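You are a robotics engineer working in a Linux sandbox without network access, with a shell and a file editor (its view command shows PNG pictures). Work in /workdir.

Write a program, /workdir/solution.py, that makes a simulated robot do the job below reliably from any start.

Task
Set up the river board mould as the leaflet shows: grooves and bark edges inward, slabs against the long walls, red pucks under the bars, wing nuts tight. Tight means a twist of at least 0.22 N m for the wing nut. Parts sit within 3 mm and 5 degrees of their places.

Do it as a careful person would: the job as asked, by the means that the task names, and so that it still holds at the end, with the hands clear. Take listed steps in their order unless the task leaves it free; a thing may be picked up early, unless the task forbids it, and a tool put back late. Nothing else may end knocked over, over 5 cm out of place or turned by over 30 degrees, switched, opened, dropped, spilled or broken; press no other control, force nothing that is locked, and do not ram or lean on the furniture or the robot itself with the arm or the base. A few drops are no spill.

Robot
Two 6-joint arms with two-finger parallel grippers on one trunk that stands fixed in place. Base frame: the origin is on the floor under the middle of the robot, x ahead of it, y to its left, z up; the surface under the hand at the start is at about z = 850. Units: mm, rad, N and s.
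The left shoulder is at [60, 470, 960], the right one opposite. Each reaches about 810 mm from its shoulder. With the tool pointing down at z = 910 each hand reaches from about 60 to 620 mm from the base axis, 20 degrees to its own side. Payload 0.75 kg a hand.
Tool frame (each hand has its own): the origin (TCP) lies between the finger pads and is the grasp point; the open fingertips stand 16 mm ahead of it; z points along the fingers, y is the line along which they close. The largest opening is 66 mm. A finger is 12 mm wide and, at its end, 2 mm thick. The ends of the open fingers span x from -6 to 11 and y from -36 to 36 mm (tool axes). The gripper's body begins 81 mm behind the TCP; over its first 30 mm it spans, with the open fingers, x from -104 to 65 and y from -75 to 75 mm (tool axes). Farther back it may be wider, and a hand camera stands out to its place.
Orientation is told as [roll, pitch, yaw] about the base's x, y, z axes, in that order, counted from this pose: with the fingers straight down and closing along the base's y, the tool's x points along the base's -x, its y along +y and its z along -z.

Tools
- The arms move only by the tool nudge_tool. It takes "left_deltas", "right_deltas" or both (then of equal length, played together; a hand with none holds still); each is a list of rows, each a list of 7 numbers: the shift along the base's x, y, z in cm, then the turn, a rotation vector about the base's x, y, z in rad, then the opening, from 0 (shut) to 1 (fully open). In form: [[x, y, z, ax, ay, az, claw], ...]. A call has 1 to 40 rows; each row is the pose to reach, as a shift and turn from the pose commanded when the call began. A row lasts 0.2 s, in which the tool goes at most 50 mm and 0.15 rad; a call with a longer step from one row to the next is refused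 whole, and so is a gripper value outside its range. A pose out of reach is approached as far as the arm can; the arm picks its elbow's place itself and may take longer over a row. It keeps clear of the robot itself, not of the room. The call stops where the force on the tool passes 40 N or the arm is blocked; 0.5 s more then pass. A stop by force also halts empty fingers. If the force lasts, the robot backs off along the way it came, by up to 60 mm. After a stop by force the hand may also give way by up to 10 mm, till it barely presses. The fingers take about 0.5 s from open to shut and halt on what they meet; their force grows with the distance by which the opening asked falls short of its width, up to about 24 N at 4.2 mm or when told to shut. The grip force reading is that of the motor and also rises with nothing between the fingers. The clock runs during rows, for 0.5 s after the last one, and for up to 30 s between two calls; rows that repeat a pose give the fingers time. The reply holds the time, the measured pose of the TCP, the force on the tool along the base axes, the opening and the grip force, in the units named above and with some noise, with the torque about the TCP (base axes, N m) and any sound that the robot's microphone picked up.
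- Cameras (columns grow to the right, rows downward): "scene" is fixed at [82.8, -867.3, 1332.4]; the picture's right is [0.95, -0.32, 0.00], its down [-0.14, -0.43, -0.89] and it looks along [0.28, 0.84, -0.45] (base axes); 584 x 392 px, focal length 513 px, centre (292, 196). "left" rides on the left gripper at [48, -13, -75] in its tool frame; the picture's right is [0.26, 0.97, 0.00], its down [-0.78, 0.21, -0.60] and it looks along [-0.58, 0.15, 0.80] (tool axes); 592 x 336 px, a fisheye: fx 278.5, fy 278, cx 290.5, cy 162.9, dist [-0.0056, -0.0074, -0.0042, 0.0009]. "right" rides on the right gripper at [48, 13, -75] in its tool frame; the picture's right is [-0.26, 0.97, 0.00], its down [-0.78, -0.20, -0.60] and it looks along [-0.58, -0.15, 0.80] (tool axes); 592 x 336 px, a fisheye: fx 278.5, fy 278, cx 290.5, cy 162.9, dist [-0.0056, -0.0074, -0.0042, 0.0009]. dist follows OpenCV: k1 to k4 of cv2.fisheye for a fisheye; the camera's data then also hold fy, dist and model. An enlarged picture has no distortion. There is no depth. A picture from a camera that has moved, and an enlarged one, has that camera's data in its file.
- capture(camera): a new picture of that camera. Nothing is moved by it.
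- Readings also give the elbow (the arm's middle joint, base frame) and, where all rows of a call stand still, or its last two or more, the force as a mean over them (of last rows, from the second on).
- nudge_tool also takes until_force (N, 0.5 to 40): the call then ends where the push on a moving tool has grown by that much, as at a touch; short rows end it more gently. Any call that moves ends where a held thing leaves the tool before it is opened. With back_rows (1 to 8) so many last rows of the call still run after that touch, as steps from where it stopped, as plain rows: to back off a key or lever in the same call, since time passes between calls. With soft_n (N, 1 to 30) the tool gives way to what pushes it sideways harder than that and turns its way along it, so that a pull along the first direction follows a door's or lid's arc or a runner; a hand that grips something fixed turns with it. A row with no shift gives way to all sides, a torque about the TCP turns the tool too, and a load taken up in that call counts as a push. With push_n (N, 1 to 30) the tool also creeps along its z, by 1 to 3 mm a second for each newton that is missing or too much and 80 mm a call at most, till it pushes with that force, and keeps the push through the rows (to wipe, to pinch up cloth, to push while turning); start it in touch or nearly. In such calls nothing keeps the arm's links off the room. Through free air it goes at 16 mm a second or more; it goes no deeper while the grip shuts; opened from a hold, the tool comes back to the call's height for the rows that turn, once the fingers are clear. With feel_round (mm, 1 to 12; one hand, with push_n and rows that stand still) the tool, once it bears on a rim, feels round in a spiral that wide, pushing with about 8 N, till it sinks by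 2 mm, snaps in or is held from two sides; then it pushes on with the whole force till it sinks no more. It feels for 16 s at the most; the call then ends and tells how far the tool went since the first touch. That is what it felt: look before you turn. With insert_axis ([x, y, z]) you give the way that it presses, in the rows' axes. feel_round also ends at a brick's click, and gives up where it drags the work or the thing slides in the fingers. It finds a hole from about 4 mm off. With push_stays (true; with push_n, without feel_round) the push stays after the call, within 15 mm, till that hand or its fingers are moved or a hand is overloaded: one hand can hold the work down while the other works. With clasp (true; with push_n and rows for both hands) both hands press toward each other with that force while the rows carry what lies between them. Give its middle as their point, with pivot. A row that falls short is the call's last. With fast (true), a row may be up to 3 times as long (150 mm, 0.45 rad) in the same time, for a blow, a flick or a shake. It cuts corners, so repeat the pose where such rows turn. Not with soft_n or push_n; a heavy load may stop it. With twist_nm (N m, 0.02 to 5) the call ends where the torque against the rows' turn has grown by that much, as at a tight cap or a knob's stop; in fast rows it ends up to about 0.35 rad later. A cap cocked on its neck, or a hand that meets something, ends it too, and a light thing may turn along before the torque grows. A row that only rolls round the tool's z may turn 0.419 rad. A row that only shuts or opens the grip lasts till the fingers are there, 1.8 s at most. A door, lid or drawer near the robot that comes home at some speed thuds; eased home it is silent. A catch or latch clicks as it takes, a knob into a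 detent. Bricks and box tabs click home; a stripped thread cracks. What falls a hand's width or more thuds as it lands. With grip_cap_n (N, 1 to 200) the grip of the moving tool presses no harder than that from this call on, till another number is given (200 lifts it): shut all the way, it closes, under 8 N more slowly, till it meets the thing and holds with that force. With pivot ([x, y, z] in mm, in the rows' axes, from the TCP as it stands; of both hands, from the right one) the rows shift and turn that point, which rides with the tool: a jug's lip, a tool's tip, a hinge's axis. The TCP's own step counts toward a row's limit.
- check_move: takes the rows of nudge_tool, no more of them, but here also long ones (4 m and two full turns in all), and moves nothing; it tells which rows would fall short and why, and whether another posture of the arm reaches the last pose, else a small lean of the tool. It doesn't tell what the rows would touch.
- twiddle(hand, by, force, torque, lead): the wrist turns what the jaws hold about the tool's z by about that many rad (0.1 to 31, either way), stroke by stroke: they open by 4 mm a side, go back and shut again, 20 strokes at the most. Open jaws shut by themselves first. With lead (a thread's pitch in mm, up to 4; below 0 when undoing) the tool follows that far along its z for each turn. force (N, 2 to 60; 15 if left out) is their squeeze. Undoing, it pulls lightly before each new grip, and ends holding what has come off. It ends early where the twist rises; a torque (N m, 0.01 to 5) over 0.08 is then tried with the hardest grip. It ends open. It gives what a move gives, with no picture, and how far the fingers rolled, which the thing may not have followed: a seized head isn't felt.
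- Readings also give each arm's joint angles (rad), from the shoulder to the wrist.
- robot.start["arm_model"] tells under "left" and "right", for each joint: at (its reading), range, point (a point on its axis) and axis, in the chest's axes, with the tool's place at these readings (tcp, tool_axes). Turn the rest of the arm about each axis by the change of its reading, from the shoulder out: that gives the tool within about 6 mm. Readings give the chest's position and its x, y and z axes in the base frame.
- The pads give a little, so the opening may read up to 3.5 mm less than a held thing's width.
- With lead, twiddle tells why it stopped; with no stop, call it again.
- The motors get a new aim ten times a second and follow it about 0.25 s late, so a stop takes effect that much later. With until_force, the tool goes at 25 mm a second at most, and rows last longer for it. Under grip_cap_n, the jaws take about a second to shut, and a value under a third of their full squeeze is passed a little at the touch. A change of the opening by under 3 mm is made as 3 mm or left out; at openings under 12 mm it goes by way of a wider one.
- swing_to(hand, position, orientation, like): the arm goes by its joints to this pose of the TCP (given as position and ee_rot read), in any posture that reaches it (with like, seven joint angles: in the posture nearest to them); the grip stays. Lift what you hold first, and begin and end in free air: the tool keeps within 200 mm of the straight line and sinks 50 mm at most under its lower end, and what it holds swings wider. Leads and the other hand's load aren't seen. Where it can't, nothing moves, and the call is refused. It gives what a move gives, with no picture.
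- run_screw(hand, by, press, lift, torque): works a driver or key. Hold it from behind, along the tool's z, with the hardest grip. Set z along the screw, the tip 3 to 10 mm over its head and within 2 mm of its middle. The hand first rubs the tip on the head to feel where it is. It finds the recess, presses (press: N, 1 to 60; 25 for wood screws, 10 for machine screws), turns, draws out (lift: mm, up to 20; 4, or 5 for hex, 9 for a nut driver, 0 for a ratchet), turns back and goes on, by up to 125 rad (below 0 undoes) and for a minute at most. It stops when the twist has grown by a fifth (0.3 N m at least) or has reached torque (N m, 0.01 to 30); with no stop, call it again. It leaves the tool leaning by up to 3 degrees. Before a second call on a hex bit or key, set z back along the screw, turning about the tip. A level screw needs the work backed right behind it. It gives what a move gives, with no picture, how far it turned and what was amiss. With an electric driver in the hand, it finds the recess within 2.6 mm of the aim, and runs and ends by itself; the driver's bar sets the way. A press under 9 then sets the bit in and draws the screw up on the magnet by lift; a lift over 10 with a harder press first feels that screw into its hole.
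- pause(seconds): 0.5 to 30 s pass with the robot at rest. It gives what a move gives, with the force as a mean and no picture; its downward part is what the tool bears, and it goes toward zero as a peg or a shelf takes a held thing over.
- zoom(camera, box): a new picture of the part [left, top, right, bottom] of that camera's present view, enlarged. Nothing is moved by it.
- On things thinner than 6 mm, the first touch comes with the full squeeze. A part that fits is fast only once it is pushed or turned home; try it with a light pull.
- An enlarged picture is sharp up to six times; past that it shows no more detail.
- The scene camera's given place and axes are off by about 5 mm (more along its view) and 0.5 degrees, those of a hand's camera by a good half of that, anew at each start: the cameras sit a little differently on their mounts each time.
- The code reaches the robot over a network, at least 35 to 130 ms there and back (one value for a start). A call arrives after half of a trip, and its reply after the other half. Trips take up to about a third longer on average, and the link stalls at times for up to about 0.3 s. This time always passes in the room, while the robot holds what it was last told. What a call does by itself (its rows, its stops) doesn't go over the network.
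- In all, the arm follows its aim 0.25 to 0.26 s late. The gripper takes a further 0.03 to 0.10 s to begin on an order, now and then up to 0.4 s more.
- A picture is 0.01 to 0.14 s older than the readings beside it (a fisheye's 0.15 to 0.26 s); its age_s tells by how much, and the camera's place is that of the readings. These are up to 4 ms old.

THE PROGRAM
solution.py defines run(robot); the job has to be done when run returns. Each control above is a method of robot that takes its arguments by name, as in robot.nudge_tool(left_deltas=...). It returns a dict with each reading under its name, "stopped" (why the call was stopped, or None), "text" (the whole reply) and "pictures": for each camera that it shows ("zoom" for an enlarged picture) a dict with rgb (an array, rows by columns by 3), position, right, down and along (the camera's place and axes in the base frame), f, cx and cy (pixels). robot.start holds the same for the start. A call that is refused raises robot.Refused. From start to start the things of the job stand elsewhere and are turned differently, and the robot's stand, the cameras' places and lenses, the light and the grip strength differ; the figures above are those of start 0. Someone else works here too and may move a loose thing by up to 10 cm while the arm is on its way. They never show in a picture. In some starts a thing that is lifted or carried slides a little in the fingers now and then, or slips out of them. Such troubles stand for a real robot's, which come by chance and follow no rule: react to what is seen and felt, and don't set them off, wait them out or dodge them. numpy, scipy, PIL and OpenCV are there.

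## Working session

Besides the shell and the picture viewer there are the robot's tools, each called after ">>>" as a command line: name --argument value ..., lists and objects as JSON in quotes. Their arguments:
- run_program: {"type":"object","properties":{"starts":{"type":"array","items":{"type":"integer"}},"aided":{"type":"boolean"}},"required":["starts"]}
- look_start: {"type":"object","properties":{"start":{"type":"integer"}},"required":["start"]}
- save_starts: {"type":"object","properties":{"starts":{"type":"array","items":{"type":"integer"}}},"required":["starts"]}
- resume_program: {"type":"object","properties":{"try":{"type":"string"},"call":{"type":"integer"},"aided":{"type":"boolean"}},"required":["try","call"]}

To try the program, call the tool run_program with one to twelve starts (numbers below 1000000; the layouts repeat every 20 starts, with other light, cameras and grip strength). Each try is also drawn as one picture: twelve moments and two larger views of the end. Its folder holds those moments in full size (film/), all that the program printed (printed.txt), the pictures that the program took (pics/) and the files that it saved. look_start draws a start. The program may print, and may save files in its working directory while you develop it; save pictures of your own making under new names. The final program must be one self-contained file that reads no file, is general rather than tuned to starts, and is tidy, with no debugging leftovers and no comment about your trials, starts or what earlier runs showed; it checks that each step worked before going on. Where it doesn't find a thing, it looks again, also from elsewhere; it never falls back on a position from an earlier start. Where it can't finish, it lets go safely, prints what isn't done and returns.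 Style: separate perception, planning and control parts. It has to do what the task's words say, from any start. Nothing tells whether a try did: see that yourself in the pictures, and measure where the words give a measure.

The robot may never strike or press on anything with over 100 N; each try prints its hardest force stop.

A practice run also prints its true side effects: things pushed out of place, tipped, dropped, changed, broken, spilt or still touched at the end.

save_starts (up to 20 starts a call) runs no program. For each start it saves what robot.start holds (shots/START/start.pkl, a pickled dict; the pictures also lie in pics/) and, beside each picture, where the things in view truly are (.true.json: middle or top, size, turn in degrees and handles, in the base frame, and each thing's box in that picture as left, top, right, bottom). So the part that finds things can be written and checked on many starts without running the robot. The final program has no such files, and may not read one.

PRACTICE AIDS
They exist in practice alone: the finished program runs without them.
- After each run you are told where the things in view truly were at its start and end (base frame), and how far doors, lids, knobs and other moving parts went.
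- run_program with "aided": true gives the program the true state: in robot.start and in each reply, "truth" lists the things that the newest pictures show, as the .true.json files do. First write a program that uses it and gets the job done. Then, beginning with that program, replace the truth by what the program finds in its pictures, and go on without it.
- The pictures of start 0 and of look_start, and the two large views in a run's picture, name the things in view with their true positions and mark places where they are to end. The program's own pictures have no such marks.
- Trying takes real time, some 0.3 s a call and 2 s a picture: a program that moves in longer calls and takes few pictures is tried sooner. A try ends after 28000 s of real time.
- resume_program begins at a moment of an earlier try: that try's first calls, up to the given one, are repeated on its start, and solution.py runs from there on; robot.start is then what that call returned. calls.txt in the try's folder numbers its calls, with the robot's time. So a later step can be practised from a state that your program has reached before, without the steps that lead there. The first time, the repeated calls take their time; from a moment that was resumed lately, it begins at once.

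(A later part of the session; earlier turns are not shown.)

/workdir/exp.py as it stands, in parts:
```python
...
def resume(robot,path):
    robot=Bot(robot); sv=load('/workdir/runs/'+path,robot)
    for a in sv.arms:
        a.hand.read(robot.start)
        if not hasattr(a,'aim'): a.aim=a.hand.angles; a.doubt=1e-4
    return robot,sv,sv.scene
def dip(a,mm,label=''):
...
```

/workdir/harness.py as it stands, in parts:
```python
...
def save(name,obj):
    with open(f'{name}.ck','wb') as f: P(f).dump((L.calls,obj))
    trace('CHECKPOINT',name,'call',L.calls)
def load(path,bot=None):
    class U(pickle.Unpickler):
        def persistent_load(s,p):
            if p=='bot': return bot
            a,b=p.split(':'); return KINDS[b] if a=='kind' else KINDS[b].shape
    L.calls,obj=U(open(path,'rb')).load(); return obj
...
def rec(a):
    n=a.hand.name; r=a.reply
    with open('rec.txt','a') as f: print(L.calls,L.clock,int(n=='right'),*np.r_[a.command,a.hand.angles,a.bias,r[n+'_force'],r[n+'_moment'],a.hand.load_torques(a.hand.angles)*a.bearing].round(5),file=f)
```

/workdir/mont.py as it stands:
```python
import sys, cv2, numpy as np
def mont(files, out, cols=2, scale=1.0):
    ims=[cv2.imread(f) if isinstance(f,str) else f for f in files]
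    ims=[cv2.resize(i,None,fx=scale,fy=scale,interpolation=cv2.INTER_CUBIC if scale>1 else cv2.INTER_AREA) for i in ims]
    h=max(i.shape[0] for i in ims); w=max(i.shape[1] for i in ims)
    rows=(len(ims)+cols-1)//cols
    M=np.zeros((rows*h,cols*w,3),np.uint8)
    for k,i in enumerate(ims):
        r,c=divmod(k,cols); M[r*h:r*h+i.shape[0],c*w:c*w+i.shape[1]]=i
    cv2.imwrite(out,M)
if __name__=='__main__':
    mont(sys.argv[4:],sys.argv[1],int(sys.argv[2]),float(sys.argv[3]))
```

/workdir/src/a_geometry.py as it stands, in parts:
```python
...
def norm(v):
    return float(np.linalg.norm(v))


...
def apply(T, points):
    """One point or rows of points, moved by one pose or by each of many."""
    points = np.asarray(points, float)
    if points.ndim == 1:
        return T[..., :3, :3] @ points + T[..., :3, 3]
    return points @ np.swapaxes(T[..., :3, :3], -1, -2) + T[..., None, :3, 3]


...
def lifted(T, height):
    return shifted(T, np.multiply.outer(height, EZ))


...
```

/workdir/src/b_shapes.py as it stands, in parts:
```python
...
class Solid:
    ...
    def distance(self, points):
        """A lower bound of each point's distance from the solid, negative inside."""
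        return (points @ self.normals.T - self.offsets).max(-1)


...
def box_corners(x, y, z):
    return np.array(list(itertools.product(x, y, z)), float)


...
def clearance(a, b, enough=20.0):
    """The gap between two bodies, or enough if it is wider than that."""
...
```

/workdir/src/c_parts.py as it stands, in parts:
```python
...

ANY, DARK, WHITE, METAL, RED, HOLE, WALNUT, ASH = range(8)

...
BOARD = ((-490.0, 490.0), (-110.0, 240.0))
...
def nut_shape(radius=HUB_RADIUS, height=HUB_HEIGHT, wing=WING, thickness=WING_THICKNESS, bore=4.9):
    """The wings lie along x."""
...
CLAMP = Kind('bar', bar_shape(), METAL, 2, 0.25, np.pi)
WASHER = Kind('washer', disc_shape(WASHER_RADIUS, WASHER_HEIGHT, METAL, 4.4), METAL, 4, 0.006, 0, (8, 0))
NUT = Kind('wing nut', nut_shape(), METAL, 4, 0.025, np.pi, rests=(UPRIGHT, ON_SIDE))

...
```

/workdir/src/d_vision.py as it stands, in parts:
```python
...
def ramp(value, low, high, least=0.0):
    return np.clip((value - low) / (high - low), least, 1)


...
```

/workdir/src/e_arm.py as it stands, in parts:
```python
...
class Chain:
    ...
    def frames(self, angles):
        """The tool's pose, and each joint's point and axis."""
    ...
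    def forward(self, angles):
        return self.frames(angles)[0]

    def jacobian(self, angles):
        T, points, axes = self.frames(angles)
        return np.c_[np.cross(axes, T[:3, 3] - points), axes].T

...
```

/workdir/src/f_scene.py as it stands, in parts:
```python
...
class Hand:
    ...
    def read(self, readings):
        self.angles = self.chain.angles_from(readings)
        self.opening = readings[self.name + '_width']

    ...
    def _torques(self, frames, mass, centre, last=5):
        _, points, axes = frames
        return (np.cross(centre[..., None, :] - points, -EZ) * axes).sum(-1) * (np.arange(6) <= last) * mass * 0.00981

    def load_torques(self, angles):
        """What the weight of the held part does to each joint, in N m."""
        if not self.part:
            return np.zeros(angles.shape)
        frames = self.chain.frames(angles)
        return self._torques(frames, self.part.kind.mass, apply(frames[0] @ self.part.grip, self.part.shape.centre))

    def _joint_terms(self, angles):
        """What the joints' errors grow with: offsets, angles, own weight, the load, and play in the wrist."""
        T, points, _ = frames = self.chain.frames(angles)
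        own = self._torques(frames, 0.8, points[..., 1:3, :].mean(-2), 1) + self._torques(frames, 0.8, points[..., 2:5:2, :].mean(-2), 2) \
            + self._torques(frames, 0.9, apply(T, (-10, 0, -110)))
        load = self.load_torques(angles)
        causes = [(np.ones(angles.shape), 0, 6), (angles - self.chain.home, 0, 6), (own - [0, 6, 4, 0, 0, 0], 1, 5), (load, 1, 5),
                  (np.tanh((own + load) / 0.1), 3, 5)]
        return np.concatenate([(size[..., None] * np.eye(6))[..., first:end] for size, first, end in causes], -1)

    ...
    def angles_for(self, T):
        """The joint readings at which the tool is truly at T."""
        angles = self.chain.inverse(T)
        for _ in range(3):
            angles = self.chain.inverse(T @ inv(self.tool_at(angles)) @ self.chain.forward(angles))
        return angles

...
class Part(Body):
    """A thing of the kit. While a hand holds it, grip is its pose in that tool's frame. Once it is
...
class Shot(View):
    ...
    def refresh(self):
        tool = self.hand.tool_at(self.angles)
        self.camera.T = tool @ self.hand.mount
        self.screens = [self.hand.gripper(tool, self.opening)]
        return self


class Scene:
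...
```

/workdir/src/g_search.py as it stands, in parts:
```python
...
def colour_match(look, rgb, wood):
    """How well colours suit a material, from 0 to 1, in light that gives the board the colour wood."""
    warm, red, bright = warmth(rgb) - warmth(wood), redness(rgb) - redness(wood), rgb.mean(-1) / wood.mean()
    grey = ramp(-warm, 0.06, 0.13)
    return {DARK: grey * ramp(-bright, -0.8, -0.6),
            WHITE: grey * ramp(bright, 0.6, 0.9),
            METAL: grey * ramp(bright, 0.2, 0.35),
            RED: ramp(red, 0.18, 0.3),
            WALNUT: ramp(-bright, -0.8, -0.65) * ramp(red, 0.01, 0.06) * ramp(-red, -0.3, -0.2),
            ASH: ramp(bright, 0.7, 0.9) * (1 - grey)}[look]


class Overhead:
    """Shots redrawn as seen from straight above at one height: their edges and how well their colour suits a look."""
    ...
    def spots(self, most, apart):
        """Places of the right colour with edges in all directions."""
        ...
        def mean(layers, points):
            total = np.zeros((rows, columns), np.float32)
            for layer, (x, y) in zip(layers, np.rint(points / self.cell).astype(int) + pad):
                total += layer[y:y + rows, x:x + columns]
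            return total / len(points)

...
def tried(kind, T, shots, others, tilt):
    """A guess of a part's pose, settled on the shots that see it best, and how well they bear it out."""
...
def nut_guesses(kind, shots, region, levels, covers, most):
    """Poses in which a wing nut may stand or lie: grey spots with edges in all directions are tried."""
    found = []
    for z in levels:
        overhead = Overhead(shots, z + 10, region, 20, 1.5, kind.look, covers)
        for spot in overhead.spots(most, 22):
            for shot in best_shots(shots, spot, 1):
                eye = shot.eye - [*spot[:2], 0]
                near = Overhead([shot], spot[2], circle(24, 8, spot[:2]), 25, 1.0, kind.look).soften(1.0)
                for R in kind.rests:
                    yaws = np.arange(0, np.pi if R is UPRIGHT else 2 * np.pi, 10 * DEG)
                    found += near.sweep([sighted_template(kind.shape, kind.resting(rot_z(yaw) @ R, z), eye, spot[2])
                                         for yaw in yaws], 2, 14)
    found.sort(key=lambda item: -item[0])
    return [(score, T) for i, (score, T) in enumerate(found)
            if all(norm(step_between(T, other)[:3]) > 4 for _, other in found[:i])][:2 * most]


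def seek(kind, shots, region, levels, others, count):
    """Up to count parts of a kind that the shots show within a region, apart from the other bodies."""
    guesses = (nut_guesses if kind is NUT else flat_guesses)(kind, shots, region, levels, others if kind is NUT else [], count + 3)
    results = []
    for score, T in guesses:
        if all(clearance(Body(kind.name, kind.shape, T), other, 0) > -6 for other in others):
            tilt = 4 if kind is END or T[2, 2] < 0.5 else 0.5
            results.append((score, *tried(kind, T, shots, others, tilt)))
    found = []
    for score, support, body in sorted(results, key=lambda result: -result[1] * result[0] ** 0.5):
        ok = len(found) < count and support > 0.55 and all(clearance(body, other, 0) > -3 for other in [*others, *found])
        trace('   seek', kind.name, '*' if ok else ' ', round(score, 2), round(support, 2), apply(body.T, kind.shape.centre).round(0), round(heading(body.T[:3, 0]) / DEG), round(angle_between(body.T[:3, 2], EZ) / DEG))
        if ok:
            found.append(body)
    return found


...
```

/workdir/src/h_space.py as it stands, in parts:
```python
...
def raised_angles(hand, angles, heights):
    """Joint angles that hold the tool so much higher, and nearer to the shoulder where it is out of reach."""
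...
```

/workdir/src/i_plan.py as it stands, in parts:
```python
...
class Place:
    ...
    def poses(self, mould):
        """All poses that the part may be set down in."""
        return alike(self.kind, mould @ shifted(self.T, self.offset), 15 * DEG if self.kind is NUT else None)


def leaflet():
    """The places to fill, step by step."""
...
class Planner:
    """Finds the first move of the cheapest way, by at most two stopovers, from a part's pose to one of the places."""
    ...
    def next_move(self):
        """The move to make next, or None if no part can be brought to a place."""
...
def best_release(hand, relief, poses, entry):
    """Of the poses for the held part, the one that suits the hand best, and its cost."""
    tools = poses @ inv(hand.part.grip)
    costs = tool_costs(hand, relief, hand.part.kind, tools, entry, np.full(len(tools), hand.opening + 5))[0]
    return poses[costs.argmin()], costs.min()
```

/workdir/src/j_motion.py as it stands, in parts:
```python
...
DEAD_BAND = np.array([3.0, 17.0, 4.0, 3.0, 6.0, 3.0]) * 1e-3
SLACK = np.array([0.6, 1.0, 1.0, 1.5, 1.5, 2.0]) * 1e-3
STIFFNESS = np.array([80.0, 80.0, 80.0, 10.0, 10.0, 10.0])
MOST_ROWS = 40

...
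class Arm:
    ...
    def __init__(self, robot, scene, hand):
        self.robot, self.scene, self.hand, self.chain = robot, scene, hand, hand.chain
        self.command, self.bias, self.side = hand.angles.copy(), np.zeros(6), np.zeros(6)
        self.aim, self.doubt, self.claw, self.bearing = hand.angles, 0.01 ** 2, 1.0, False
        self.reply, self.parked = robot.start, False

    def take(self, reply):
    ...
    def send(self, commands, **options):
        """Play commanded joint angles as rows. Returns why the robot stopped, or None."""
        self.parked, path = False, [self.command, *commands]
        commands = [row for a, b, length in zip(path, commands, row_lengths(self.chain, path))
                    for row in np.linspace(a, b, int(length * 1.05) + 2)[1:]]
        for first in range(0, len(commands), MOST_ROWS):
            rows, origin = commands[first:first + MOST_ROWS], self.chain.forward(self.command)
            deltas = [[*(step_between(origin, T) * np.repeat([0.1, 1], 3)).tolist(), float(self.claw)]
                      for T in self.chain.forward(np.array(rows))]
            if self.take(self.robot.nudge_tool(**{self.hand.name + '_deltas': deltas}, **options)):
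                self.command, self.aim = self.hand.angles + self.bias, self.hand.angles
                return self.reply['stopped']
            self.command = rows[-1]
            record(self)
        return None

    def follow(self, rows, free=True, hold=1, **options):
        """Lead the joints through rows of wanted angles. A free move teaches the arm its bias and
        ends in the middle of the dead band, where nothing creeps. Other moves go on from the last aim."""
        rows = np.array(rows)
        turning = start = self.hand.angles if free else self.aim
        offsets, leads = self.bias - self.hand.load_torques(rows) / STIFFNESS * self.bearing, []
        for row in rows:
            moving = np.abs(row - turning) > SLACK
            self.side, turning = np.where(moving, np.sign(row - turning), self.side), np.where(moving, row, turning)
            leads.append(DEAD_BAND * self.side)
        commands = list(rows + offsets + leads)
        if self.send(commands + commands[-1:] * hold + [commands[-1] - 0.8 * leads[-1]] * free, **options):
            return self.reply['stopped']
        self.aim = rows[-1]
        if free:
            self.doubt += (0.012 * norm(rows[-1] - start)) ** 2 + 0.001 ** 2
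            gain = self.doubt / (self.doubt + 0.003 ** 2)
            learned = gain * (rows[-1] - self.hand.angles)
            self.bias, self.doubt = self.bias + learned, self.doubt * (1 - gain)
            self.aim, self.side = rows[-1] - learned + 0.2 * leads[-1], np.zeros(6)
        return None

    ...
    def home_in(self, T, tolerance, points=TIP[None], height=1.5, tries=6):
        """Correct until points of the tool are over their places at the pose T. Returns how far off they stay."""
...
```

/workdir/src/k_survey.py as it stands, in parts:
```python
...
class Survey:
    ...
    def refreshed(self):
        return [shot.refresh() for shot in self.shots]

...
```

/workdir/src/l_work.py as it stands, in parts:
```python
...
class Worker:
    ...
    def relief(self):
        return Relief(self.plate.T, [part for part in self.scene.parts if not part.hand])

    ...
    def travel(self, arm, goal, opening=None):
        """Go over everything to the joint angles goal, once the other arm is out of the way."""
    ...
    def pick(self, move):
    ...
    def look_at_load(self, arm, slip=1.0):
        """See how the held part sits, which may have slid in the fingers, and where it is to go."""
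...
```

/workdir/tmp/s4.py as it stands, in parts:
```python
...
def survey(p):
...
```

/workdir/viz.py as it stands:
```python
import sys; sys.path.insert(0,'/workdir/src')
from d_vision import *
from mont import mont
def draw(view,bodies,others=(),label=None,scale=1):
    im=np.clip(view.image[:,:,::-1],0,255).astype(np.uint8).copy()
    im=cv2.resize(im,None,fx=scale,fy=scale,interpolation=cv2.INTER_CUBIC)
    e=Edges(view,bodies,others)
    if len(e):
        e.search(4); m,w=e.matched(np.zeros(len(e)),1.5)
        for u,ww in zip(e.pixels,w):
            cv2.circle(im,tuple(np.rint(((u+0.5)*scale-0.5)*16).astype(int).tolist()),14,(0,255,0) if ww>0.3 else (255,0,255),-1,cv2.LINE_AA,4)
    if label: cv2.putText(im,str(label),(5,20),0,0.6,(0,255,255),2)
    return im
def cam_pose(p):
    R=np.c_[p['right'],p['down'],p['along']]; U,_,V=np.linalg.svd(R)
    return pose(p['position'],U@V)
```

```bash
cd /workdir; for s in 0 1 7 12; do echo == $s; grep -v "seek\|learn" runs/022_start$s/log.txt | cut -d']' -f2- | awk '{printf "%s;", $0} END{print ""}' | sed 's/ z \[[^]]*\]//g; s/  */ /g' | cut -c1-1500; grep "seek wing" runs/022_start$s/log.txt | cut -d']' -f2- | head -6; tail -1 runs/022_start$s/log.txt | cut -c1-20; done
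cat > tmp/b2.py <<'E'
import sys; sys.path.insert(0,'/workdir')
from exp import *
np.set_printoptions(precision=1,suppress=True,linewidth=220)
for S in (0,1,7,12):
  start=pickle.load(open(f'/workdir/shots/{S}/start.pkl','rb'))
  sc=Scene(start); d=np.loadtxt(f'runs/022_start{S}/rec.txt')
  for h in (0,1):
    hand=sc.hands[h]; k=hand.chain; A=[];B=[]
    for r in d[d[:,2]==h]:
        c,a=r[3:9],r[9:15]; J=np.linalg.inv(k.jacobian(a)); T=k.forward(a)
        cart=J@block_diag(np.eye(3),T[:3,:3])
        A.append(np.c_[cart,np.eye(6)[:,[1,2,4]]]); B.append(c-a)
    A=np.vstack(A);B=np.concatenate(B)
    x=np.linalg.lstsq(A,B,rcond=None)[0]; res=(B-A@x).reshape(-1,6)*1e3
    print(S,h,'pos',x[:3],'rot',x[3:]*1e3,'res sd',res.std(0),'raw sd',B.reshape(-1,6).std(0)*1e3)
    if S==0: print(res)
E
python3 tmp/b2.py
```

```text
== 0
 plate 0.8618810176849365 [385. 45. 879.] -96.0; CHECKPOINT survey call 41; CHECKPOINT shots call 41; plate [371.38 25.56 879. ] yaw -96.0; long wall [520.4 9.7 862.07] yaw -96.1; long wall [580.16 3.31 862.03] yaw 84.0; bar [ 382.55 -199.04 862. ] yaw 174.0; bar [ 376.22 -258.78 861.98] yaw 174.0; walnut slab [450.82 253.77 861.97] yaw 174.1; ash slab [460.59 345.67 861.89] yaw 174.1; puck [ 425.41 -328.5 862.03] yaw -3.9; puck [ 538.56 -366.99 862.01] yaw -0.1; puck [ 275.3 -308.53 862.01] yaw 0.0; puck [ 345.07 -315.93 862.03] yaw 0.0; end wall [562.31 544.73 855.5 ] yaw 30.2; end wall [374.66 488.75 861.29] yaw 28.0; washer [ 269.64 -361.39 870.01] yaw 6.1; washer [ 339.38 -368.72 869.98] yaw 19.8; washer [ 409.28 -375.9 870. ] yaw -6.6; washer [ 479.28 -382.97 869.99] yaw -0.3; wing nut [ 263.14 -423.94 862. ] yaw 83.7; wing nut [ 332.87 -431.47 862. ] yaw 84.1; wing nut [ 362.95 -443.92 869.78] yaw -126.6; wing nut [ 476.62 -445.98 870.62] yaw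 -179.9;
    seek wing nut * 0.69 0.81 [ 263. -424.  872.] 84 0
    seek wing nut * 0.66 0.78 [ 333. -431.  872.] 84 0
    seek wing nut * 0.54 0.73 [ 355. -438.  870.] -127 89
    seek wing nut * 0.53 0.6 [ 477. -436.  871.] -180 90
    seek wing nut   0.48 0.38 [ 340. -435.  871.] 106 91
    seek wing nut   0.44 0.32 [ 349. -437.  872.] 171 0
[41 84s 118r] wing n
== 1
 plate 0.8568742275238037 [425. 110. 879.] -100.0; CHECKPOINT survey call 41; CHECKPOINT shots call 41; plate [433.71 125.33 879. ] yaw -95.8; long wall [582.97 109.97 862.11] yaw -95.9; long wall [642.95 103.88 862.06] yaw 84.2; bar [ 439.7 -159.05 861.94] yaw 174.2; bar [445.86 -99.3 861.94] yaw 174.2; walnut slab [512.39 353.78 862.04] yaw 174.3; ash slab [521.75 445.78 861.91] yaw 174.4; puck [ 339. -209.1 862.02] yaw 0.2; puck [ 583.81 -223.79 862.02] yaw -0.0; puck [ 478.61 -223.46 862.04] yaw 2.9; puck [ 408.61 -216.34 862.01] yaw -0.9; end wall [573.87 569.03 860.3 ] yaw 174.3; end wall [488.68 525.29 860.6 ] yaw 174.2; washer [ 333.57 -261.79 869.99] yaw -3.2; washer [ 403.37 -268.86 869.99] yaw -10.1; washer [ 473.22 -275.89 870.01] yaw 0.1; washer [ 403.28 -271.15 862. ] yaw -7.0; wing nut [ 431.17 -329.6 869.68] yaw -71.1; wing nut [ 327.11 -324.76 862. ] yaw 84.6; wing nut [ 396.86 -331.71 862. ] yaw 83.9;
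    seek wing nut * 0.87 0.75 [ 422. -333.  870.] -71 89
    seek wing nut * 0.67 0.77 [ 327. -325.  872.] 85 0
    seek wing nut * 0.69 0.74 [ 397. -332.  872.] 84 0
    seek wing nut   0.55 0.4 [ 408. -326.  868.] 20 91
    seek wing nut   0.49 0.29 [ 424. -332.  872.] 139 0
    seek wing nut   0.31 0.33 [ 322. -341.  871.] 90 90
[41 84s 122r] wing n
== 7
 plate 0.8679455518722534 [415. -30. 879.] -100.0; CHECKPOINT survey call 41; CHECKPOINT shots call 41; plate [430.04 -25.81 879. ] yaw -95.6; long wall [579.4 -40.71 862.05] yaw -95.7; long wall [625.05 -30.91 862.01] yaw 89.2; bar [ 436.97 -310.31 861.94] yaw 174.4; bar [ 442.78 -250.5 861.93] yaw 174.4; walnut slab [508. 203.02 862.03] yaw 174.4; ash slab [517.3 295.05 862.05] yaw 174.6; puck [ 406.23 -367.62 862.05] yaw -2.9; puck [ 568.95 -386.39 862.02] yaw 0.1; puck [ 492.73 -387.66 862.04] yaw -5.2; puck [ 336.42 -360.65 862.02] yaw 0.0; end wall [484.39 377.97 857.41] yaw 177.0; end wall [591.1 506.69 849.11] yaw 155.7; washer [ 331.26 -413.58 870. ] yaw 11.6; washer [ 401.08 -420.27 870. ] yaw -21.1; washer [ 470.65 -426.85 869.98] yaw -4.3; washer [ 540.72 -433.77 870. ] yaw 0.1; wing nut [ 394.84 -482.83 862. ] yaw 83.8; wing nut [ 325.07 -476.28 862. ] yaw 83.6;
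    seek wing nut * 0.72 0.77 [ 395. -483.  872.] 84 0
    seek wing nut * 0.64 0.73 [ 325. -476.  872.] 84 0
    seek wing nut   0.37 0.34 [677.  84. 868.] 58 89
    seek wing nut   0.4 0.32 [690.  93. 869.] 9 90
    seek wing nut   0.42 0.29 [687. 102. 872.] 174 0
    seek wing nut   0.29 0.29 [ 335. -413.  872.] 110 0
[41 85s 119r] wing n
== 12
 plate 0.9163039922714233 [375. 25. 879.] -96.0; CHECKPOINT survey call 41; CHECKPOINT shots call 41; plate [376.8 26.3 879. ] yaw -95.7; long wall [525.77 11.33 862. ] yaw -95.6; long wall [569.66 -30.05 861.98] yaw -88.1; bar [ 389.3 -198.34 861.98] yaw 174.4; bar [ 383.39 -258.12 861.96] yaw 174.3; walnut slab [454.85 254.85 862.01] yaw 174.3; ash slab [464.08 346.62 861.99] yaw 174.5; puck [ 422.38 -322.28 862.03] yaw 3.6; puck [ 536.4 -350.25 862.02] yaw -0.0; puck [ 352.65 -315.43 862.04] yaw -0.2; puck [ 282.85 -308.55 862.01] yaw 0.0; end wall [430.22 428.53 857.56] yaw 176.4; end wall [506.36 548.39 856.25] yaw 132.5; washer [ 277.55 -361.42 870. ] yaw -14.8; washer [ 347.27 -368.24 869.99] yaw 9.7; washer [ 417.4 -374.87 870. ] yaw -8.3; washer [ 487.45 -381.86 869.99] yaw 0.1; wing nut [ 271.16 -424.59 862. ] yaw 84.9; wing nut [ 340.67 -431.14 862. ] yaw 83.4; wing nut [ 410.34 -438.1 862. ] yaw 84.1;
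    seek wing nut * 0.69 0.77 [ 271. -425.  872.] 85 0
    seek wing nut * 0.66 0.77 [ 341. -431.  872.] 83 0
    seek wing nut * 0.73 0.72 [ 410. -438.  872.] 84 0
    seek wing nut   0.3 0.35 [ 266. -441.  871.] 92 91
    seek wing nut   0.34 0.31 [ 406. -454.  871.] 94 89
    seek wing nut   0.35 0.29 [ 343. -445.  870.] -90 90
[41 84s 106r] wing n
0 0 pos [ 0.7 -1.1 -7.5] rot [-18.3  11.8  -2.1 -19.4   2.7  -6.9] res sd [2.  5.5 4.5 2.3 2.6 1.5] raw sd [ 7.9  8.3 12.8  9.6 13.3  6.3]
[[ 1.3  8.6  6.8 -1.8 -1.2  1.7]
 [-3.5 -2.  -6.5  3.7  3.7  0.6]
 [ 2.6 -4.9 -1.9 -0.5 -2.5  2.3]
 [-4.2 -2.2 -0.6  1.9 -4.7 -1.7]
 [ 0.5 -8.  -1.2  0.3 -1.4  0.5]
 [-0.3 -5.2 -0.  -2.7  2.5  0.5]
 [-0.6 -2.3 -3.9 -2.7  2.8  0.1]
 [-0.7 -1.7  4.   3.8  1.9  0.3]
 [-3.8  3.8 -3.9  0.8  0.1 -2.3]
 [-1.4  6.4 -4.9  2.4  0.4 -2.2]
 [ 0.5 -2.3  7.9 -1.4 -3.6 -1.2]
 [-2.5 10.   4.4  2.7  1.9  1.5]]
0 1 pos [ 1.1  0.4 -6.4] rot [ 13.6  11.3   0.2 -16.4  -5.9  -0.8] res sd [1.2 5.  5.3 1.8 3.9 2. ] raw sd [ 6.6  6.3 10.  11.2  8.8  5.4]
[[ 2.3 -2.2  4.1 -0.7 -7.6  2.7]
 [-1.8 -1.8 -2.1  0.2 -4.2  0.9]
 [ 1.4 -1.8 -5.4  1.4  2.1 -0.5]
 [ 0.9  0.4 -7.9 -0.3 -1.4  0.8]
 [-1.3 -9.4 -1.1 -0.   4.8 -3.1]
 [ 0.5  2.4 -1.1 -2.2  0.3 -2.1]
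 [ 1.3 -4.1 10.4 -3.2 -0.4 -2.6]
 [ 1.1  7.2 -0.4  3.7  4.3  3.1]
 [ 1.4  0.7 -3.5  0.4 -2.7  1.2]
 [ 0.8  8.6  6.9 -1.   4.9 -0.5]]
1 0 pos [  0.8  -1.5 -10.5] rot [-15.9  10.8  -0.9 -19.7 -14.6   6. ] res sd [1.8 9.9 4.3 1.4 3.1 2.6] raw sd [ 6.6 13.2 16.1  7.6 17.3  6. ]
1 1 pos [ 0.2 -0.6 -2.1] rot [ 16.6  11.1   1.  -19.1  10.9 -17.4] res sd [1.4 5.5 5.1 1.4 3.2 1.7] raw sd [ 5.5  7.1 13.3 12.  11.2  6.2]
7 0 pos [ 0.1 -2.2 -7.9] rot [-22.5  10.2  -0.4 -19.4   7.5 -12.1] res sd [2.5 9.8 3.6 2.1 2.2 2.6] raw sd [12.2 14.3 21.1 12.3 19.4 10.8]
7 1 pos [ 0.2  0.3 -5.5] rot [ 10.2  14.6   1.7 -18.7  -2.6  -3.5] res sd [1.5 6.9 5.2 1.8 2.1 2.1] raw sd [ 5.7  6.4  7.9 10.6  6.5  3.4]
12 0 pos [  0.5  -1.6 -12.2] rot [-20.2  10.3  -1.6 -15.3 -14.3   7.1] res sd [1.6 5.9 3.1 1.2 3.3 2.1] raw sd [ 8.4 10.2 13.5  9.8 15.   8.5]
12 1 pos [ 0.5  1.3 -5.4] rot [ 10.9   9.6  -0.3 -15.9  -8.    2.8] res sd [1.4 7.  3.8 1.5 2.6 1.8] raw sd [6.7 6.5 7.2 9.2 7.  6. ]
```

```bash
cd /workdir; cat > tmp/b3.py <<'E'
import sys; sys.path.insert(0,'/workdir')
from exp import *
np.set_printoptions(precision=1,suppress=True,linewidth=220)
def own(h,angles):
    T,points,_=frames=h.chain.frames(angles)
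    return h._torques(frames, 0.8, points[..., 1:3, :].mean(-2), 1) + h._torques(frames, 0.8, points[..., 2:5:2, :].mean(-2), 2)+ h._torques(frames, 0.9, apply(T, (-10, 0, -110)))
A=[];B=[];tag=[];O=[]
sets=[(S,f'runs/022_start{S}/rec.txt') for S in (0,1,7,12)]+[(0,'runs/021_start0/rec.txt')]
for i,(S,f) in enumerate(sets):
  start=pickle.load(open(f'/workdir/shots/{S}/start.pkl','rb'))
  sc=Scene(start); d=np.loadtxt(f)
  if i==4: d=d[[int(r[0]) not in (46,54,64,66,67,68,77) for r in d]]
  for r in d:
        h=int(r[2]); hand=sc.hands[h]; k=hand.chain
        c,a=r[3:9],r[9:15]; J=np.linalg.inv(k.jacobian(a)); T=k.forward(a)
        cart=np.zeros((6,60)); cart[:,(2*i+h)*6:(2*i+h)*6+6]=J@block_diag(np.eye(3),T[:3,:3])
        o=own(hand,a); O.append(o)
        A.append(np.c_[np.eye(6)[:,[1,2,4]],np.diag(o)[:,[1,2,4]],np.diag(r[27:33])[:,1:5],cart]); B.append(c-a); tag.append((i,h,int(r[0])))
A=np.vstack(A);B=np.concatenate(B); W=np.tile([1/2,1/7,1/4.5,1/2,1/3,1/2],len(tag))
for cols in (range(70),[c for c in range(70) if c not in (0,1,2)],[c for c in range(70) if c not in (3,4,5)]):
    cols=list(cols); x=np.zeros(70); x[cols]=np.linalg.lstsq(A[:,cols]*W[:,None],B*W,rcond=None)[0]; res=(B-A@x).reshape(-1,6)*1e3
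    print('const',x[:3]*1e3,'own',x[3:6]*1e3,'load',x[6:10]*1e3,'res',res.std(0))
    if len(cols)==70:
      for i in range(10):
        S=sets[i//2][0]; start=pickle.load(open(f'/workdir/shots/{S}/start.pkl','rb')); hand=Scene(start).hands[i%2]; a=hand.angles; k=hand.chain
        print('  start',S,i%2,-np.linalg.inv(k.jacobian(a))@block_diag(np.eye(3),k.forward(a)[:3,:3])@x[10+6*i:16+6*i]*-1e3,'own',own(hand,a))
print(np.array(O).mean(0),np.array(O).std(0))
E
python3 tmp/b3.py
```

```text
const [-1.1  6.2 -3.9] own [-2.7 -2.  -7.1] load [ -8.3   2.  -15.2 -26.6] res [1.6 5.6 4.7 1.7 3.  2.2]
  start 0 0 [-0.1 17.9 -0.4 -0.7  4.3 -1.7] own [ 0.   7.1  3.8 -0.1  0.   0. ]
  start 0 1 [-0.6 11.5  3.3 -0.3  3.2 -1. ] own [ 0.   5.7  3.8  0.1  0.  -0. ]
  start 1 0 [-0.6 15.6  1.5 -0.3  3.  -2.1] own [ 0.   6.6  3.8 -0.1  0.   0. ]
  start 1 1 [-0.6 11.7  2.4 -0.4  5.3 -0. ] own [ 0.   6.1  3.9  0.1  0.  -0. ]
  start 7 0 [ -2.   36.9 -31.3   0.3  19.5  -1. ] own [ 0.   8.5  3.5 -0.1  0.   0. ]
  start 7 1 [ 0.6 11.9  2.1  0.5  3.6  1.6] own [ 0.   5.4  3.9  0.1  0.1 -0. ]
  start 12 0 [-0.8 20.  -0.9 -0.6  3.7 -2.2] own [ 0.   7.8  3.7 -0.1  0.   0. ]
  start 12 1 [ 1.4 11.5  0.  -0.1  4.4  1.1] own [ 0.   4.9  3.8  0.1  0.1 -0. ]
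  start 0 0 [-2.4 21.4 -6.8  1.  10.1 -1.6] own [ 0.   7.1  3.8 -0.1  0.   0. ]
  start 0 1 [ 6.2 14.3 13.3 -6.1 -4.2  4.5] own [ 0.   5.7  3.8  0.1  0.  -0. ]
const [0. 0. 0.] own [-2.8 -1.5 -7.4] load [ -8.9   2.7 -13.6 -27.2] res [1.6 5.6 4.8 1.7 3.  2.2]
const [-17.9  -3.2  -3.3] own [0. 0. 0.] load [ -9.7   1.9 -15.  -27.6] res [1.6 7.5 4.8 1.7 3.1 2.2]
[0.  6.5 3.9 0.  0.1 0. ] [0.  2.  0.1 0.1 0.1 0. ]
```

```bash
cd /workdir; ls runs/022_start7/pics | head -30; rm -f tmp/a.png; python3 - <<'E'
import sys; sys.path.insert(0,'/workdir')
from exp import *
from viz import draw; from mont import mont
ims=[]
for S in (1,7,12):
    sv=load(f'runs/022_start{S}/shots.ck')
    for i in (5,6,7): ims.append(draw(sv.shots[i].refresh(),sv.scene.parts,label=f'{S} {i}'))
mont(ims,'tmp/a.png',3,0.72)
E
```

```text
000_left.json
000_left.png
000_right.json
000_right.png
000_scene.json
000_scene.png
004_zoom.json
004_zoom.png
007_zoom.json
007_zoom.png
009_zoom.json
009_zoom.png
012_zoom.json
012_zoom.png
014_zoom.json
014_zoom.png
017_zoom.json
017_zoom.png
019_zoom.json
019_zoom.png
022_zoom.json
022_zoom.png
024_zoom.json
024_zoom.png
028_zoom.json
028_zoom.png
031_zoom.json
031_zoom.png
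033_zoom.json
033_zoom.png
```

View /workdir/tmp/a.png

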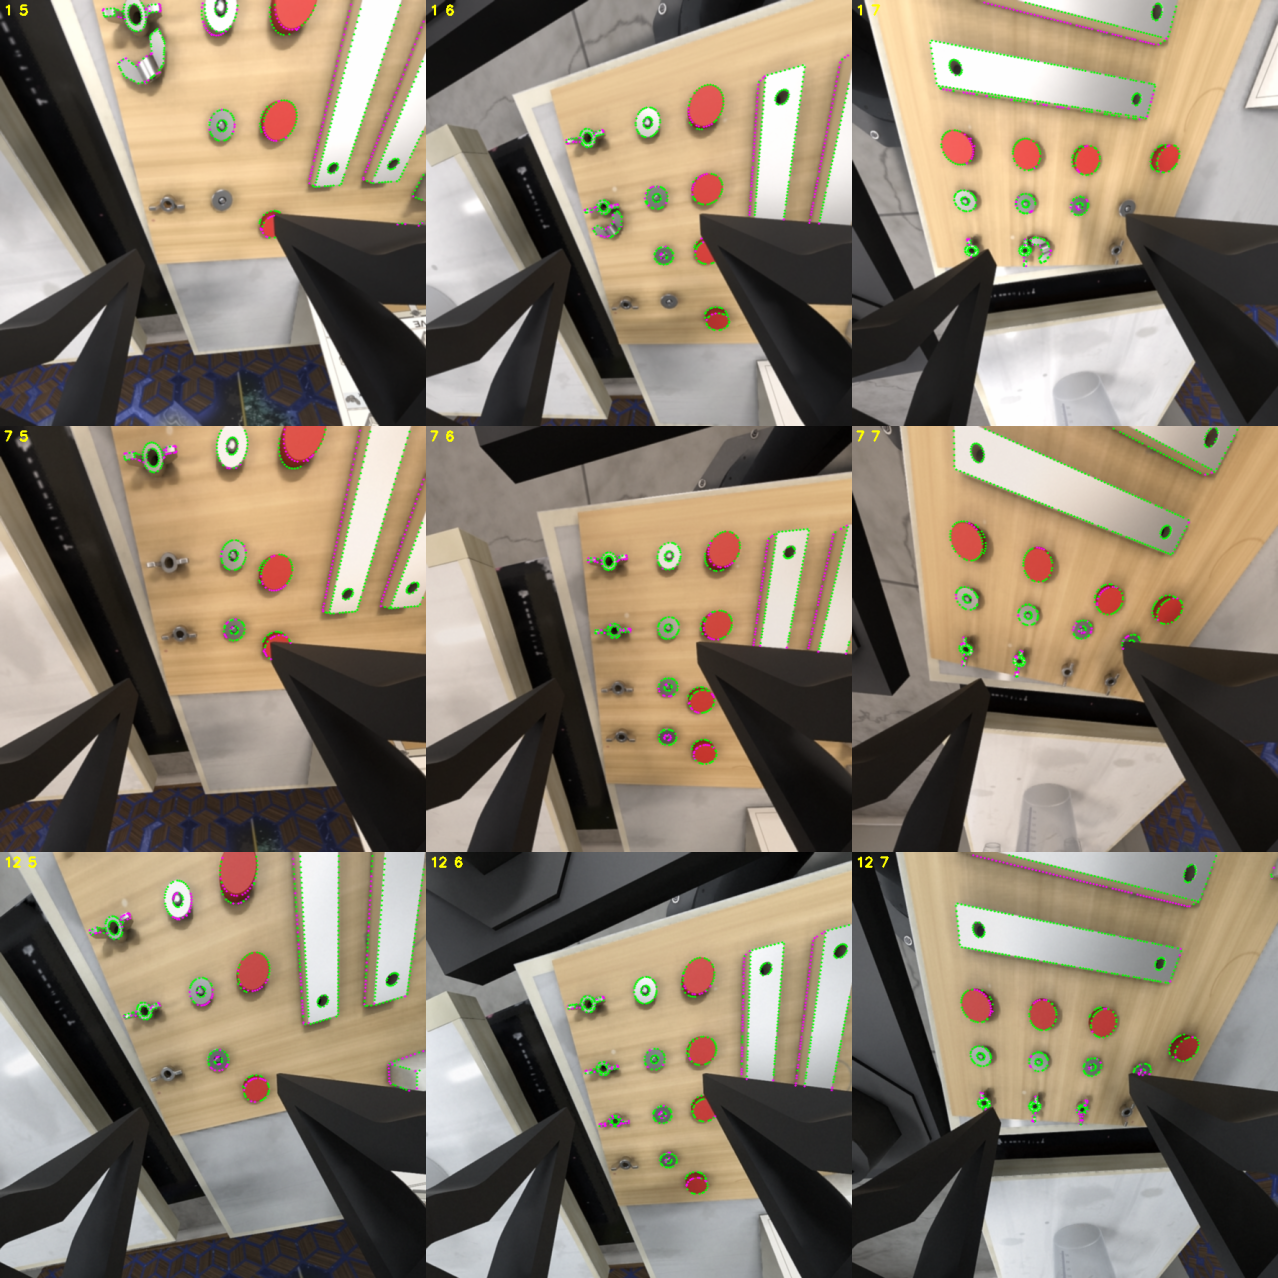

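```bash
cd /workdir; python3 - <<'E'
p='src/c_parts.py'; s=open(p).read()
s=s.replace("ANY, DARK, WHITE, METAL, RED, HOLE, WALNUT, ASH = range(8)","ANY, DARK, WHITE, METAL, MIRROR, RED, HOLE, WALNUT, ASH = range(9)")
s=s.replace("METAL, 4.4), METAL, 4,","METAL, 4.4), MIRROR, 4,").replace("nut_shape(), METAL, 4,","nut_shape(), MIRROR, 4,")
open(p,'w').write(s)
p='src/g_search.py'; s=open(p).read()
s=s.replace("""            RED: ramp(red, 0.18, 0.3),""","""            MIRROR: np.maximum(grey, ramp(-bright, -0.75, -0.55) * ramp(-red, -0.1, -0.05)) * ramp(bright, 0.12, 0.25),
            RED: ramp(red, 0.18, 0.3),""")
s=s.replace("""support > 0.55 and all(clearance(body, other, 0) > -3 for other in [*others, *found])""","""support > 0.5 and all(clearance(body, other, 0) > -3 for other in [*others, *found]) \\
            and all(norm((body.at - other.at)[:2]) > 12 for other in [*others, *found] if other.shape is kind.shape)""")
open(p,'w').write(s)
E
cat > tmp/s5.py <<'E'
import sys; sys.path.insert(0,'/workdir')
from exp import *
L.out=sys.stdout
for S in sys.argv[1:]:
    sv=load(f'runs/022_start{S}/shots.ck'); print('==',S)
    sv.scene.parts=[p for p in sv.scene.parts if p.kind not in (WASHER,NUT)]
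    WASHER.look=NUT.look=MIRROR
    for kind in (WASHER,NUT):
        region=apply(sv.plate.T, box_corners(*BOARD,(0,)))
        for b in seek(kind,sv.refreshed(),region,[862+h for h in kind.heights],list(sv.scene.parts),4): sv.scene.parts.append(Part(kind,b.T))
E
python3 tmp/s5.py 0 1 7 12 | cut -d']' -f2- | awk '/\*|==/||($4>0.4&&$5>0.4)||($5>0.42&&$3=="nut")' | cut -c1-80
```

```text
== 0
    seek washer * 0.9 0.97 [ 270. -361.  871.] -5 0
    seek washer * 0.79 0.94 [ 340. -369.  871.] 6 0
    seek washer * 0.78 0.92 [ 409. -376.  871.] 7 0
    seek washer * 0.68 0.73 [ 479. -383.  871.] 0 0
    seek washer   0.68 0.47 [ 268. -363.  863.] -2 0
    seek washer   0.59 0.48 [ 340. -371.  863.] 0 0
    seek washer   0.59 0.45 [ 412. -378.  863.] 0 0
    seek washer   0.58 0.41 [ 333. -432.  871.] 0 0
    seek wing nut * 0.77 0.81 [ 263. -424.  872.] 83 0
    seek wing nut * 0.69 0.78 [ 333. -431.  872.] 84 0
    seek wing nut * 0.62 0.73 [ 355. -438.  870.] -126 89
    seek wing nut * 0.62 0.61 [ 477. -436.  871.] 180 90
== 1
    seek washer * 0.91 0.99 [ 334. -262.  871.] 5 0
    seek washer * 0.76 0.84 [ 473. -276.  871.] 0 0
    seek washer * 0.78 0.8 [ 403. -269.  871.] 0 0
    seek washer * 0.73 0.72 [ 543. -283.  871.] 2 0
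    seek washer   0.68 0.74 [ 404. -271.  863.] 5 0
    seek washer   0.68 0.62 [ 548. -285.  863.] 0 0
    seek washer   0.7 0.57 [ 332. -263.  863.] -3 0
    seek washer   0.69 0.55 [ 475. -278.  863.] 0 0
    seek wing nut * 0.82 0.77 [ 327. -325.  872.] 84 0
    seek wing nut * 0.86 0.74 [ 422. -333.  870.] -71 90
    seek wing nut * 0.78 0.69 [ 397. -332.  872.] 84 0
    seek wing nut * 0.58 0.58 [ 536. -346.  872.] 88 0
    seek wing nut   0.65 0.43 [ 409. -326.  870.] 16 90
== 7
    seek washer * 0.92 0.94 [ 331. -413.  871.] -7 0
    seek washer * 0.85 0.96 [ 401. -420.  871.] -8 0
    seek washer * 0.79 0.84 [ 470. -427.  871.] 2 0
    seek washer * 0.74 0.77 [ 540. -434.  871.] 0 0
    seek washer   0.63 0.57 [ 400. -423.  863.] 0 0
    seek washer   0.66 0.51 [ 543. -434.  863.] 0 0
    seek washer   0.67 0.5 [ 471. -427.  863.] 0 0
    seek washer   0.69 0.47 [ 330. -416.  863.] 4 0
    seek wing nut * 0.71 0.77 [ 395. -483.  872.] 84 0
    seek wing nut * 0.78 0.73 [ 325. -476.  872.] 84 0
    seek wing nut * 0.58 0.58 [ 533. -497.  872.] 90 0
== 12
    seek washer * 0.91 0.96 [ 278. -362.  871.] 6 0
    seek washer * 0.83 0.94 [ 347. -368.  871.] 5 0
    seek washer * 0.8 0.88 [ 417. -375.  871.] -8 0
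    seek washer * 0.75 0.8 [ 486. -382.  871.] 0 0
    seek washer   0.7 0.51 [ 276. -363.  863.] 0 0
    seek washer   0.61 0.48 [ 348. -370.  863.] 0 0
    seek washer   0.63 0.45 [ 417. -378.  863.] 0 0
    seek washer   0.61 0.45 [ 490. -384.  863.] 0 0
    seek wing nut * 0.83 0.78 [ 271. -425.  872.] 84 0
    seek wing nut * 0.71 0.77 [ 341. -431.  872.] 83 0
    seek wing nut * 0.81 0.72 [ 410. -438.  872.] 84 0
```

```bash
cd /workdir; cat > tmp/s6.py <<'E'
import sys; sys.path.insert(0,'/workdir')
from exp import *
for S in sys.argv[1:]:
    sv=load(f'runs/022_start{S}/shots.ck'); print('==',S)
    parts=[p for p in sv.scene.parts if p.kind is not NUT]
    region=apply(sv.plate.T, box_corners(*BOARD,(0,)))
    o=Overhead(sv.refreshed(),872,region,20,1.5,MIRROR,parts)
    print([np.round(apply(inv(sv.plate.T),p)[:2]).astype(int).tolist() for p in o.spots(14,22)])
    g=nut_guesses(NUT,sv.refreshed(),region,[862],parts,7)
    for sc,T in g:
        su,b=tried(NUT,T,sv.refreshed(),parts,4 if T[2,2]<.5 else .5); print(round(sc,2),round(su,2),apply(inv(sv.plate.T),apply(T,NUT.shape.centre)).round(),T[2,2].round(),end=' | ')
    print()
E
python3 tmp/s6.py 7 12
```

```text
== 7
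[[394, -60], [394, 11], [395, 81], [394, 148], [460, -59], [457, 11], [456, 150], [458, 81], [-143, 240], [482, -59], [-165, 236], [437, -57], [478, 155], [480, 15]]
0.78 0.73 [459. -59.  -7.] 1.0 | 0.71 0.77 [459.  10.  -7.] 1.0 | 0.58 0.58 [459. 149.  -7.] 1.0 | 0.38 0.24 [462. -55.  -9.] 0.0 | 0.34 0.2 [461.  15.  -9.] 0.0 | 0.32 0.3 [397. -59.  -7.] 1.0 | 0.32 0.23 [459. 151.  -9.] 0.0 | 0.31 0.27 [446. -53.  -7.] 1.0 | 0.3 0.26 [472. -65.  -9.] 0.0 | 0.29 0.22 [445.  15.  -7.] 1.0 | 0.28 0.29 [474. 153.  -9.] 0.0 | 0.28 0.18 [479.  18.  -9.] 0.0 | 0.27 0.24 [474. 154.  -7.] 1.0 | 0.27 0.22 [394.  82.  -7.] 1.0 | 
== 12
[[394, -60], [393, 9], [393, 80], [394, 150], [463, -59], [459, 12], [458, 81], [460, 150], [440, -55], [-162, 237], [437, 153], [486, -58], [482, 159], [482, 12]]
0.83 0.78 [459. -60.  -7.] 1.0 | 0.81 0.72 [458.  80.  -7.] 1.0 | 0.71 0.77 [459.  11.  -7.] 1.0 | 0.41 0.27 [464. -54.  -9.] 0.0 | 0.37 0.28 [472.  12.  -9.] 0.0 | 0.36 0.26 [446. -56.  -7.] 1.0 | 0.35 0.28 [473.  77.  -9.] 0.0 | 0.35 0.27 [460.  84.  -9.] 0.0 | 0.33 0.26 [458.  13.  -9.] 0.0 | 0.33 0.38 [475. -63.  -9.] 0.0 | 0.32 0.22 [473.  17.  -7.] 1.0 | 0.32 0.24 [446.  86.  -7.] 1.0 | 0.31 0.27 [394. -61.  -7.] 1.0 | 0.29 0.27 [399.  79.  -7.] 1.0 | 
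```

```bash
cd /workdir; python3 - <<'E'
p='src/g_search.py'; s=open(p).read()
s=s.replace("""        for spot in overhead.spots(most, 22):
""","""        spots = [spot for spot in overhead.spots(most + 8, 22)
                 if all(solid.distance(apply(inv(body.T), spot)) > 2 for body in covers for solid in body.shape.solids)]
        for spot in spots[:most]:
""")
open(p,'w').write(s)
p='src/f_scene.py'; s=open(p).read()
s=s.replace('''    def load_torques(self, angles):''','''    def own_torques(self, angles):
        """What the arm's own weight does to each joint, roughly, in N m."""
        T, points, _ = frames = self.chain.frames(angles)
        return self._torques(frames, 0.8, points[..., 1:3, :].mean(-2), 1) + self._torques(frames, 0.8, points[..., 2:5:2, :].mean(-2), 2) \\
            + self._torques(frames, 0.9, apply(T, (-10, 0, -110)))

    def load_torques(self, angles):''')
s=s.replace('''        T, points, _ = frames = self.chain.frames(angles)
        own = self._torques(frames, 0.8, points[..., 1:3, :].mean(-2), 1) + self._torques(frames, 0.8, points[..., 2:5:2, :].mean(-2), 2) \\
            + self._torques(frames, 0.9, apply(T, (-10, 0, -110)))
        load = self.load_torques(angles)
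''','''        own, load = self.own_torques(angles), self.load_torques(angles)
''')
open(p,'w').write(s)
p='src/j_motion.py'; s=open(p).read()
s=s.replace("STIFFNESS = np.array([80.0, 80.0, 80.0, 10.0, 10.0, 10.0])\n","OWN_SAG = np.array([0.0, 2.8, 1.5, 0.0, 7.0, 0.0]) * 1e-3\nCOMPLIANCE = np.array([8.5, 8.5, 5.0, 15.0, 27.0, 27.0]) * 1e-3\n")
s=s.replace('''        self.command, self.bias, self.side = hand.angles.copy(), np.zeros(6), np.zeros(6)
        self.aim, self.doubt, self.claw, self.bearing = hand.angles, 0.01 ** 2, 1.0, False
        self.reply, self.parked = robot.start, False
''','''        self.bias, self.claw, self.bearing, self.reply, self.parked = np.zeros(6), 1.0, False, robot.start, False
        self.resync()

    def offsets(self, angles):
        """By how much the command has to differ from the angles at which the arm is to rest."""
        return self.bias - self.hand.own_torques(angles) * OWN_SAG - self.hand.load_torques(angles) * COMPLIANCE * self.bearing

    def resync(self):
        """Guess the command from where the arm rests."""
        self.aim, self.side, self.doubt = self.hand.angles, np.zeros(6), 0.005 ** 2
        self.command = self.aim + self.offsets(self.aim)
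''')
s=s.replace('''                self.command, self.aim = self.hand.angles + self.bias, self.hand.angles
''','''                self.resync()
''')
s=s.replace("offsets, leads = self.bias - self.hand.load_torques(rows) / STIFFNESS * self.bearing, []","offsets, leads = self.offsets(rows), []")
s=s.replace("self.doubt += (0.012 * norm(rows[-1] - start)) ** 2 + 0.001 ** 2","self.doubt += (0.003 * norm(rows[-1] - start)) ** 2 + 0.001 ** 2")
open(p,'w').write(s)
p='exp.py'; s=open(p).read()
s=s.replace('''        if not hasattr(a,'aim'): a.aim=a.hand.angles; a.doubt=1e-4
''','''        if path.startswith('022'): a.bias=np.zeros(6); a.resync()
''')
open(p,'w').write(s)
E
python3 tmp/s5.py 7 12 | grep -c '\*'
cat > solution.py <<'E'
import sys; sys.path.insert(0,'/workdir')
from exp import *
from l_work import *
def run(robot):
    robot,sv,sc=resume(robot,'022_start0/survey.ck')
    w=Worker(sc,sv.arms,sv.plate); steps=leaflet()
    m=Planner(sc,sv.plate,LONG,steps[0]).next_move()
    w.pick(m); arm=w.arms[m.hand]; hand=m.hand; part=m.part
    T,cost=best_release(hand,w.relief(),m.place.poses(w.plate.T),79); local=inv(w.plate.T)@T
    tool=lambda h: lifted(w.plate.T@local,h)@inv(part.grip)
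    w.travel(arm,raised_angles(hand,hand.angles_for(tool(0)),90)); w.look_at_load(arm)
    arm.home_in(tool(85),2,tries=3); w.look_at_load(arm,0.2)
    save('hover',(w,steps,m,local))
    rng=np.random.default_rng(0); out=[]
    for i in range(24):
        a0=hand.angles.copy(); t0=arm.reply['clock']; off=DEAD_BAND*(rng.uniform(-1,1,6) if i%2==0 else -last); last=off/DEAD_BAND
        base=a0+arm.offsets(a0)
        arm.send([base+off]*6+[base]); out.append(np.r_[off,hand.angles-a0,arm.reply['clock']-t0])
    np.save('creep.npy',out)
E
```

```text
16
```

>>> resume_program --try "022_start0" --call 41

```text
start 0: the program ran to its end; ended at 153 s after 35 calls; force stops 0; side effects: rm wall0 is still touched; picture: runs/023_start0/film.png
truly, at the start (base frame, mm): long mould wall middle [527.0, 10.0, 882.0], turned -96.0 degrees; end wall middle [379.0, 487.0, 882.0], turned -62.0 degrees; clamp bar middle [390.0, -199.0, 870.0], turned -96.0 degrees; long mould wall middle [586.0, 4.0, 882.0], turned 84.0 degrees; end wall middle [566.0, 546.0, 876.0], turned -59.0 degrees; clamp bar middle [384.0, -259.0, 870.0], turned -96.0 degrees; walnut slab middle [455.0, 250.0, 874.0], turned 174.0 degrees; ash slab middle [465.0, 341.0, 874.0], turned 174.0 degrees; pressure puck middle [283.0, -309.0, 869.0], turned -96.0 degrees; wide washer middle [278.0, -361.0, 871.0], turned -96.0 degrees; pressure puck middle [353.0, -316.0, 869.0], turned -96.0 degrees; wide washer middle [347.0, -368.0, 871.0], turned -96.0 degrees; pressure puck middle [433.0, -328.0, 869.0], turned 84.0 degrees; wide washer middle [417.0, -375.0, 871.0], turned -96.0 degrees; pressure puck middle [546.0, -366.0, 869.0], turned -24.0 degrees; wide washer middle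 [487.0, -383.0, 871.0], turned -96.0 degrees
truly, at the end (base frame, mm): long mould wall middle [297.0, 40.0, 986.0], turned -97.0 degrees; end wall middle [379.0, 487.0, 882.0], turned -62.0 degrees; clamp bar middle [390.0, -199.0, 870.0], turned -96.0 degrees; long mould wall middle [586.0, 4.0, 882.0], turned 84.0 degrees; end wall middle [566.0, 546.0, 876.0], turned -59.0 degrees; clamp bar middle [384.0, -259.0, 870.0], turned -96.0 degrees; walnut slab middle [455.0, 250.0, 874.0], turned 174.0 degrees; ash slab middle [465.0, 341.0, 874.0], turned 174.0 degrees; pressure puck middle [283.0, -309.0, 869.0], turned -96.0 degrees; wide washer middle [278.0, -361.0, 871.0], turned -96.0 degrees; pressure puck middle [353.0, -316.0, 869.0], turned -96.0 degrees; wide washer middle [347.0, -368.0, 871.0], turned -96.0 degrees; pressure puck middle [433.0, -328.0, 869.0], turned 84.0 degrees; wide washer middle [417.0, -375.0, 871.0], turned -96.0 degrees; pressure puck middle [546.0, -366.0, 869.0], turned -24.0 degrees; wide washer middle [487.0, -383.0, 871.0], turned -96.0 degrees
```

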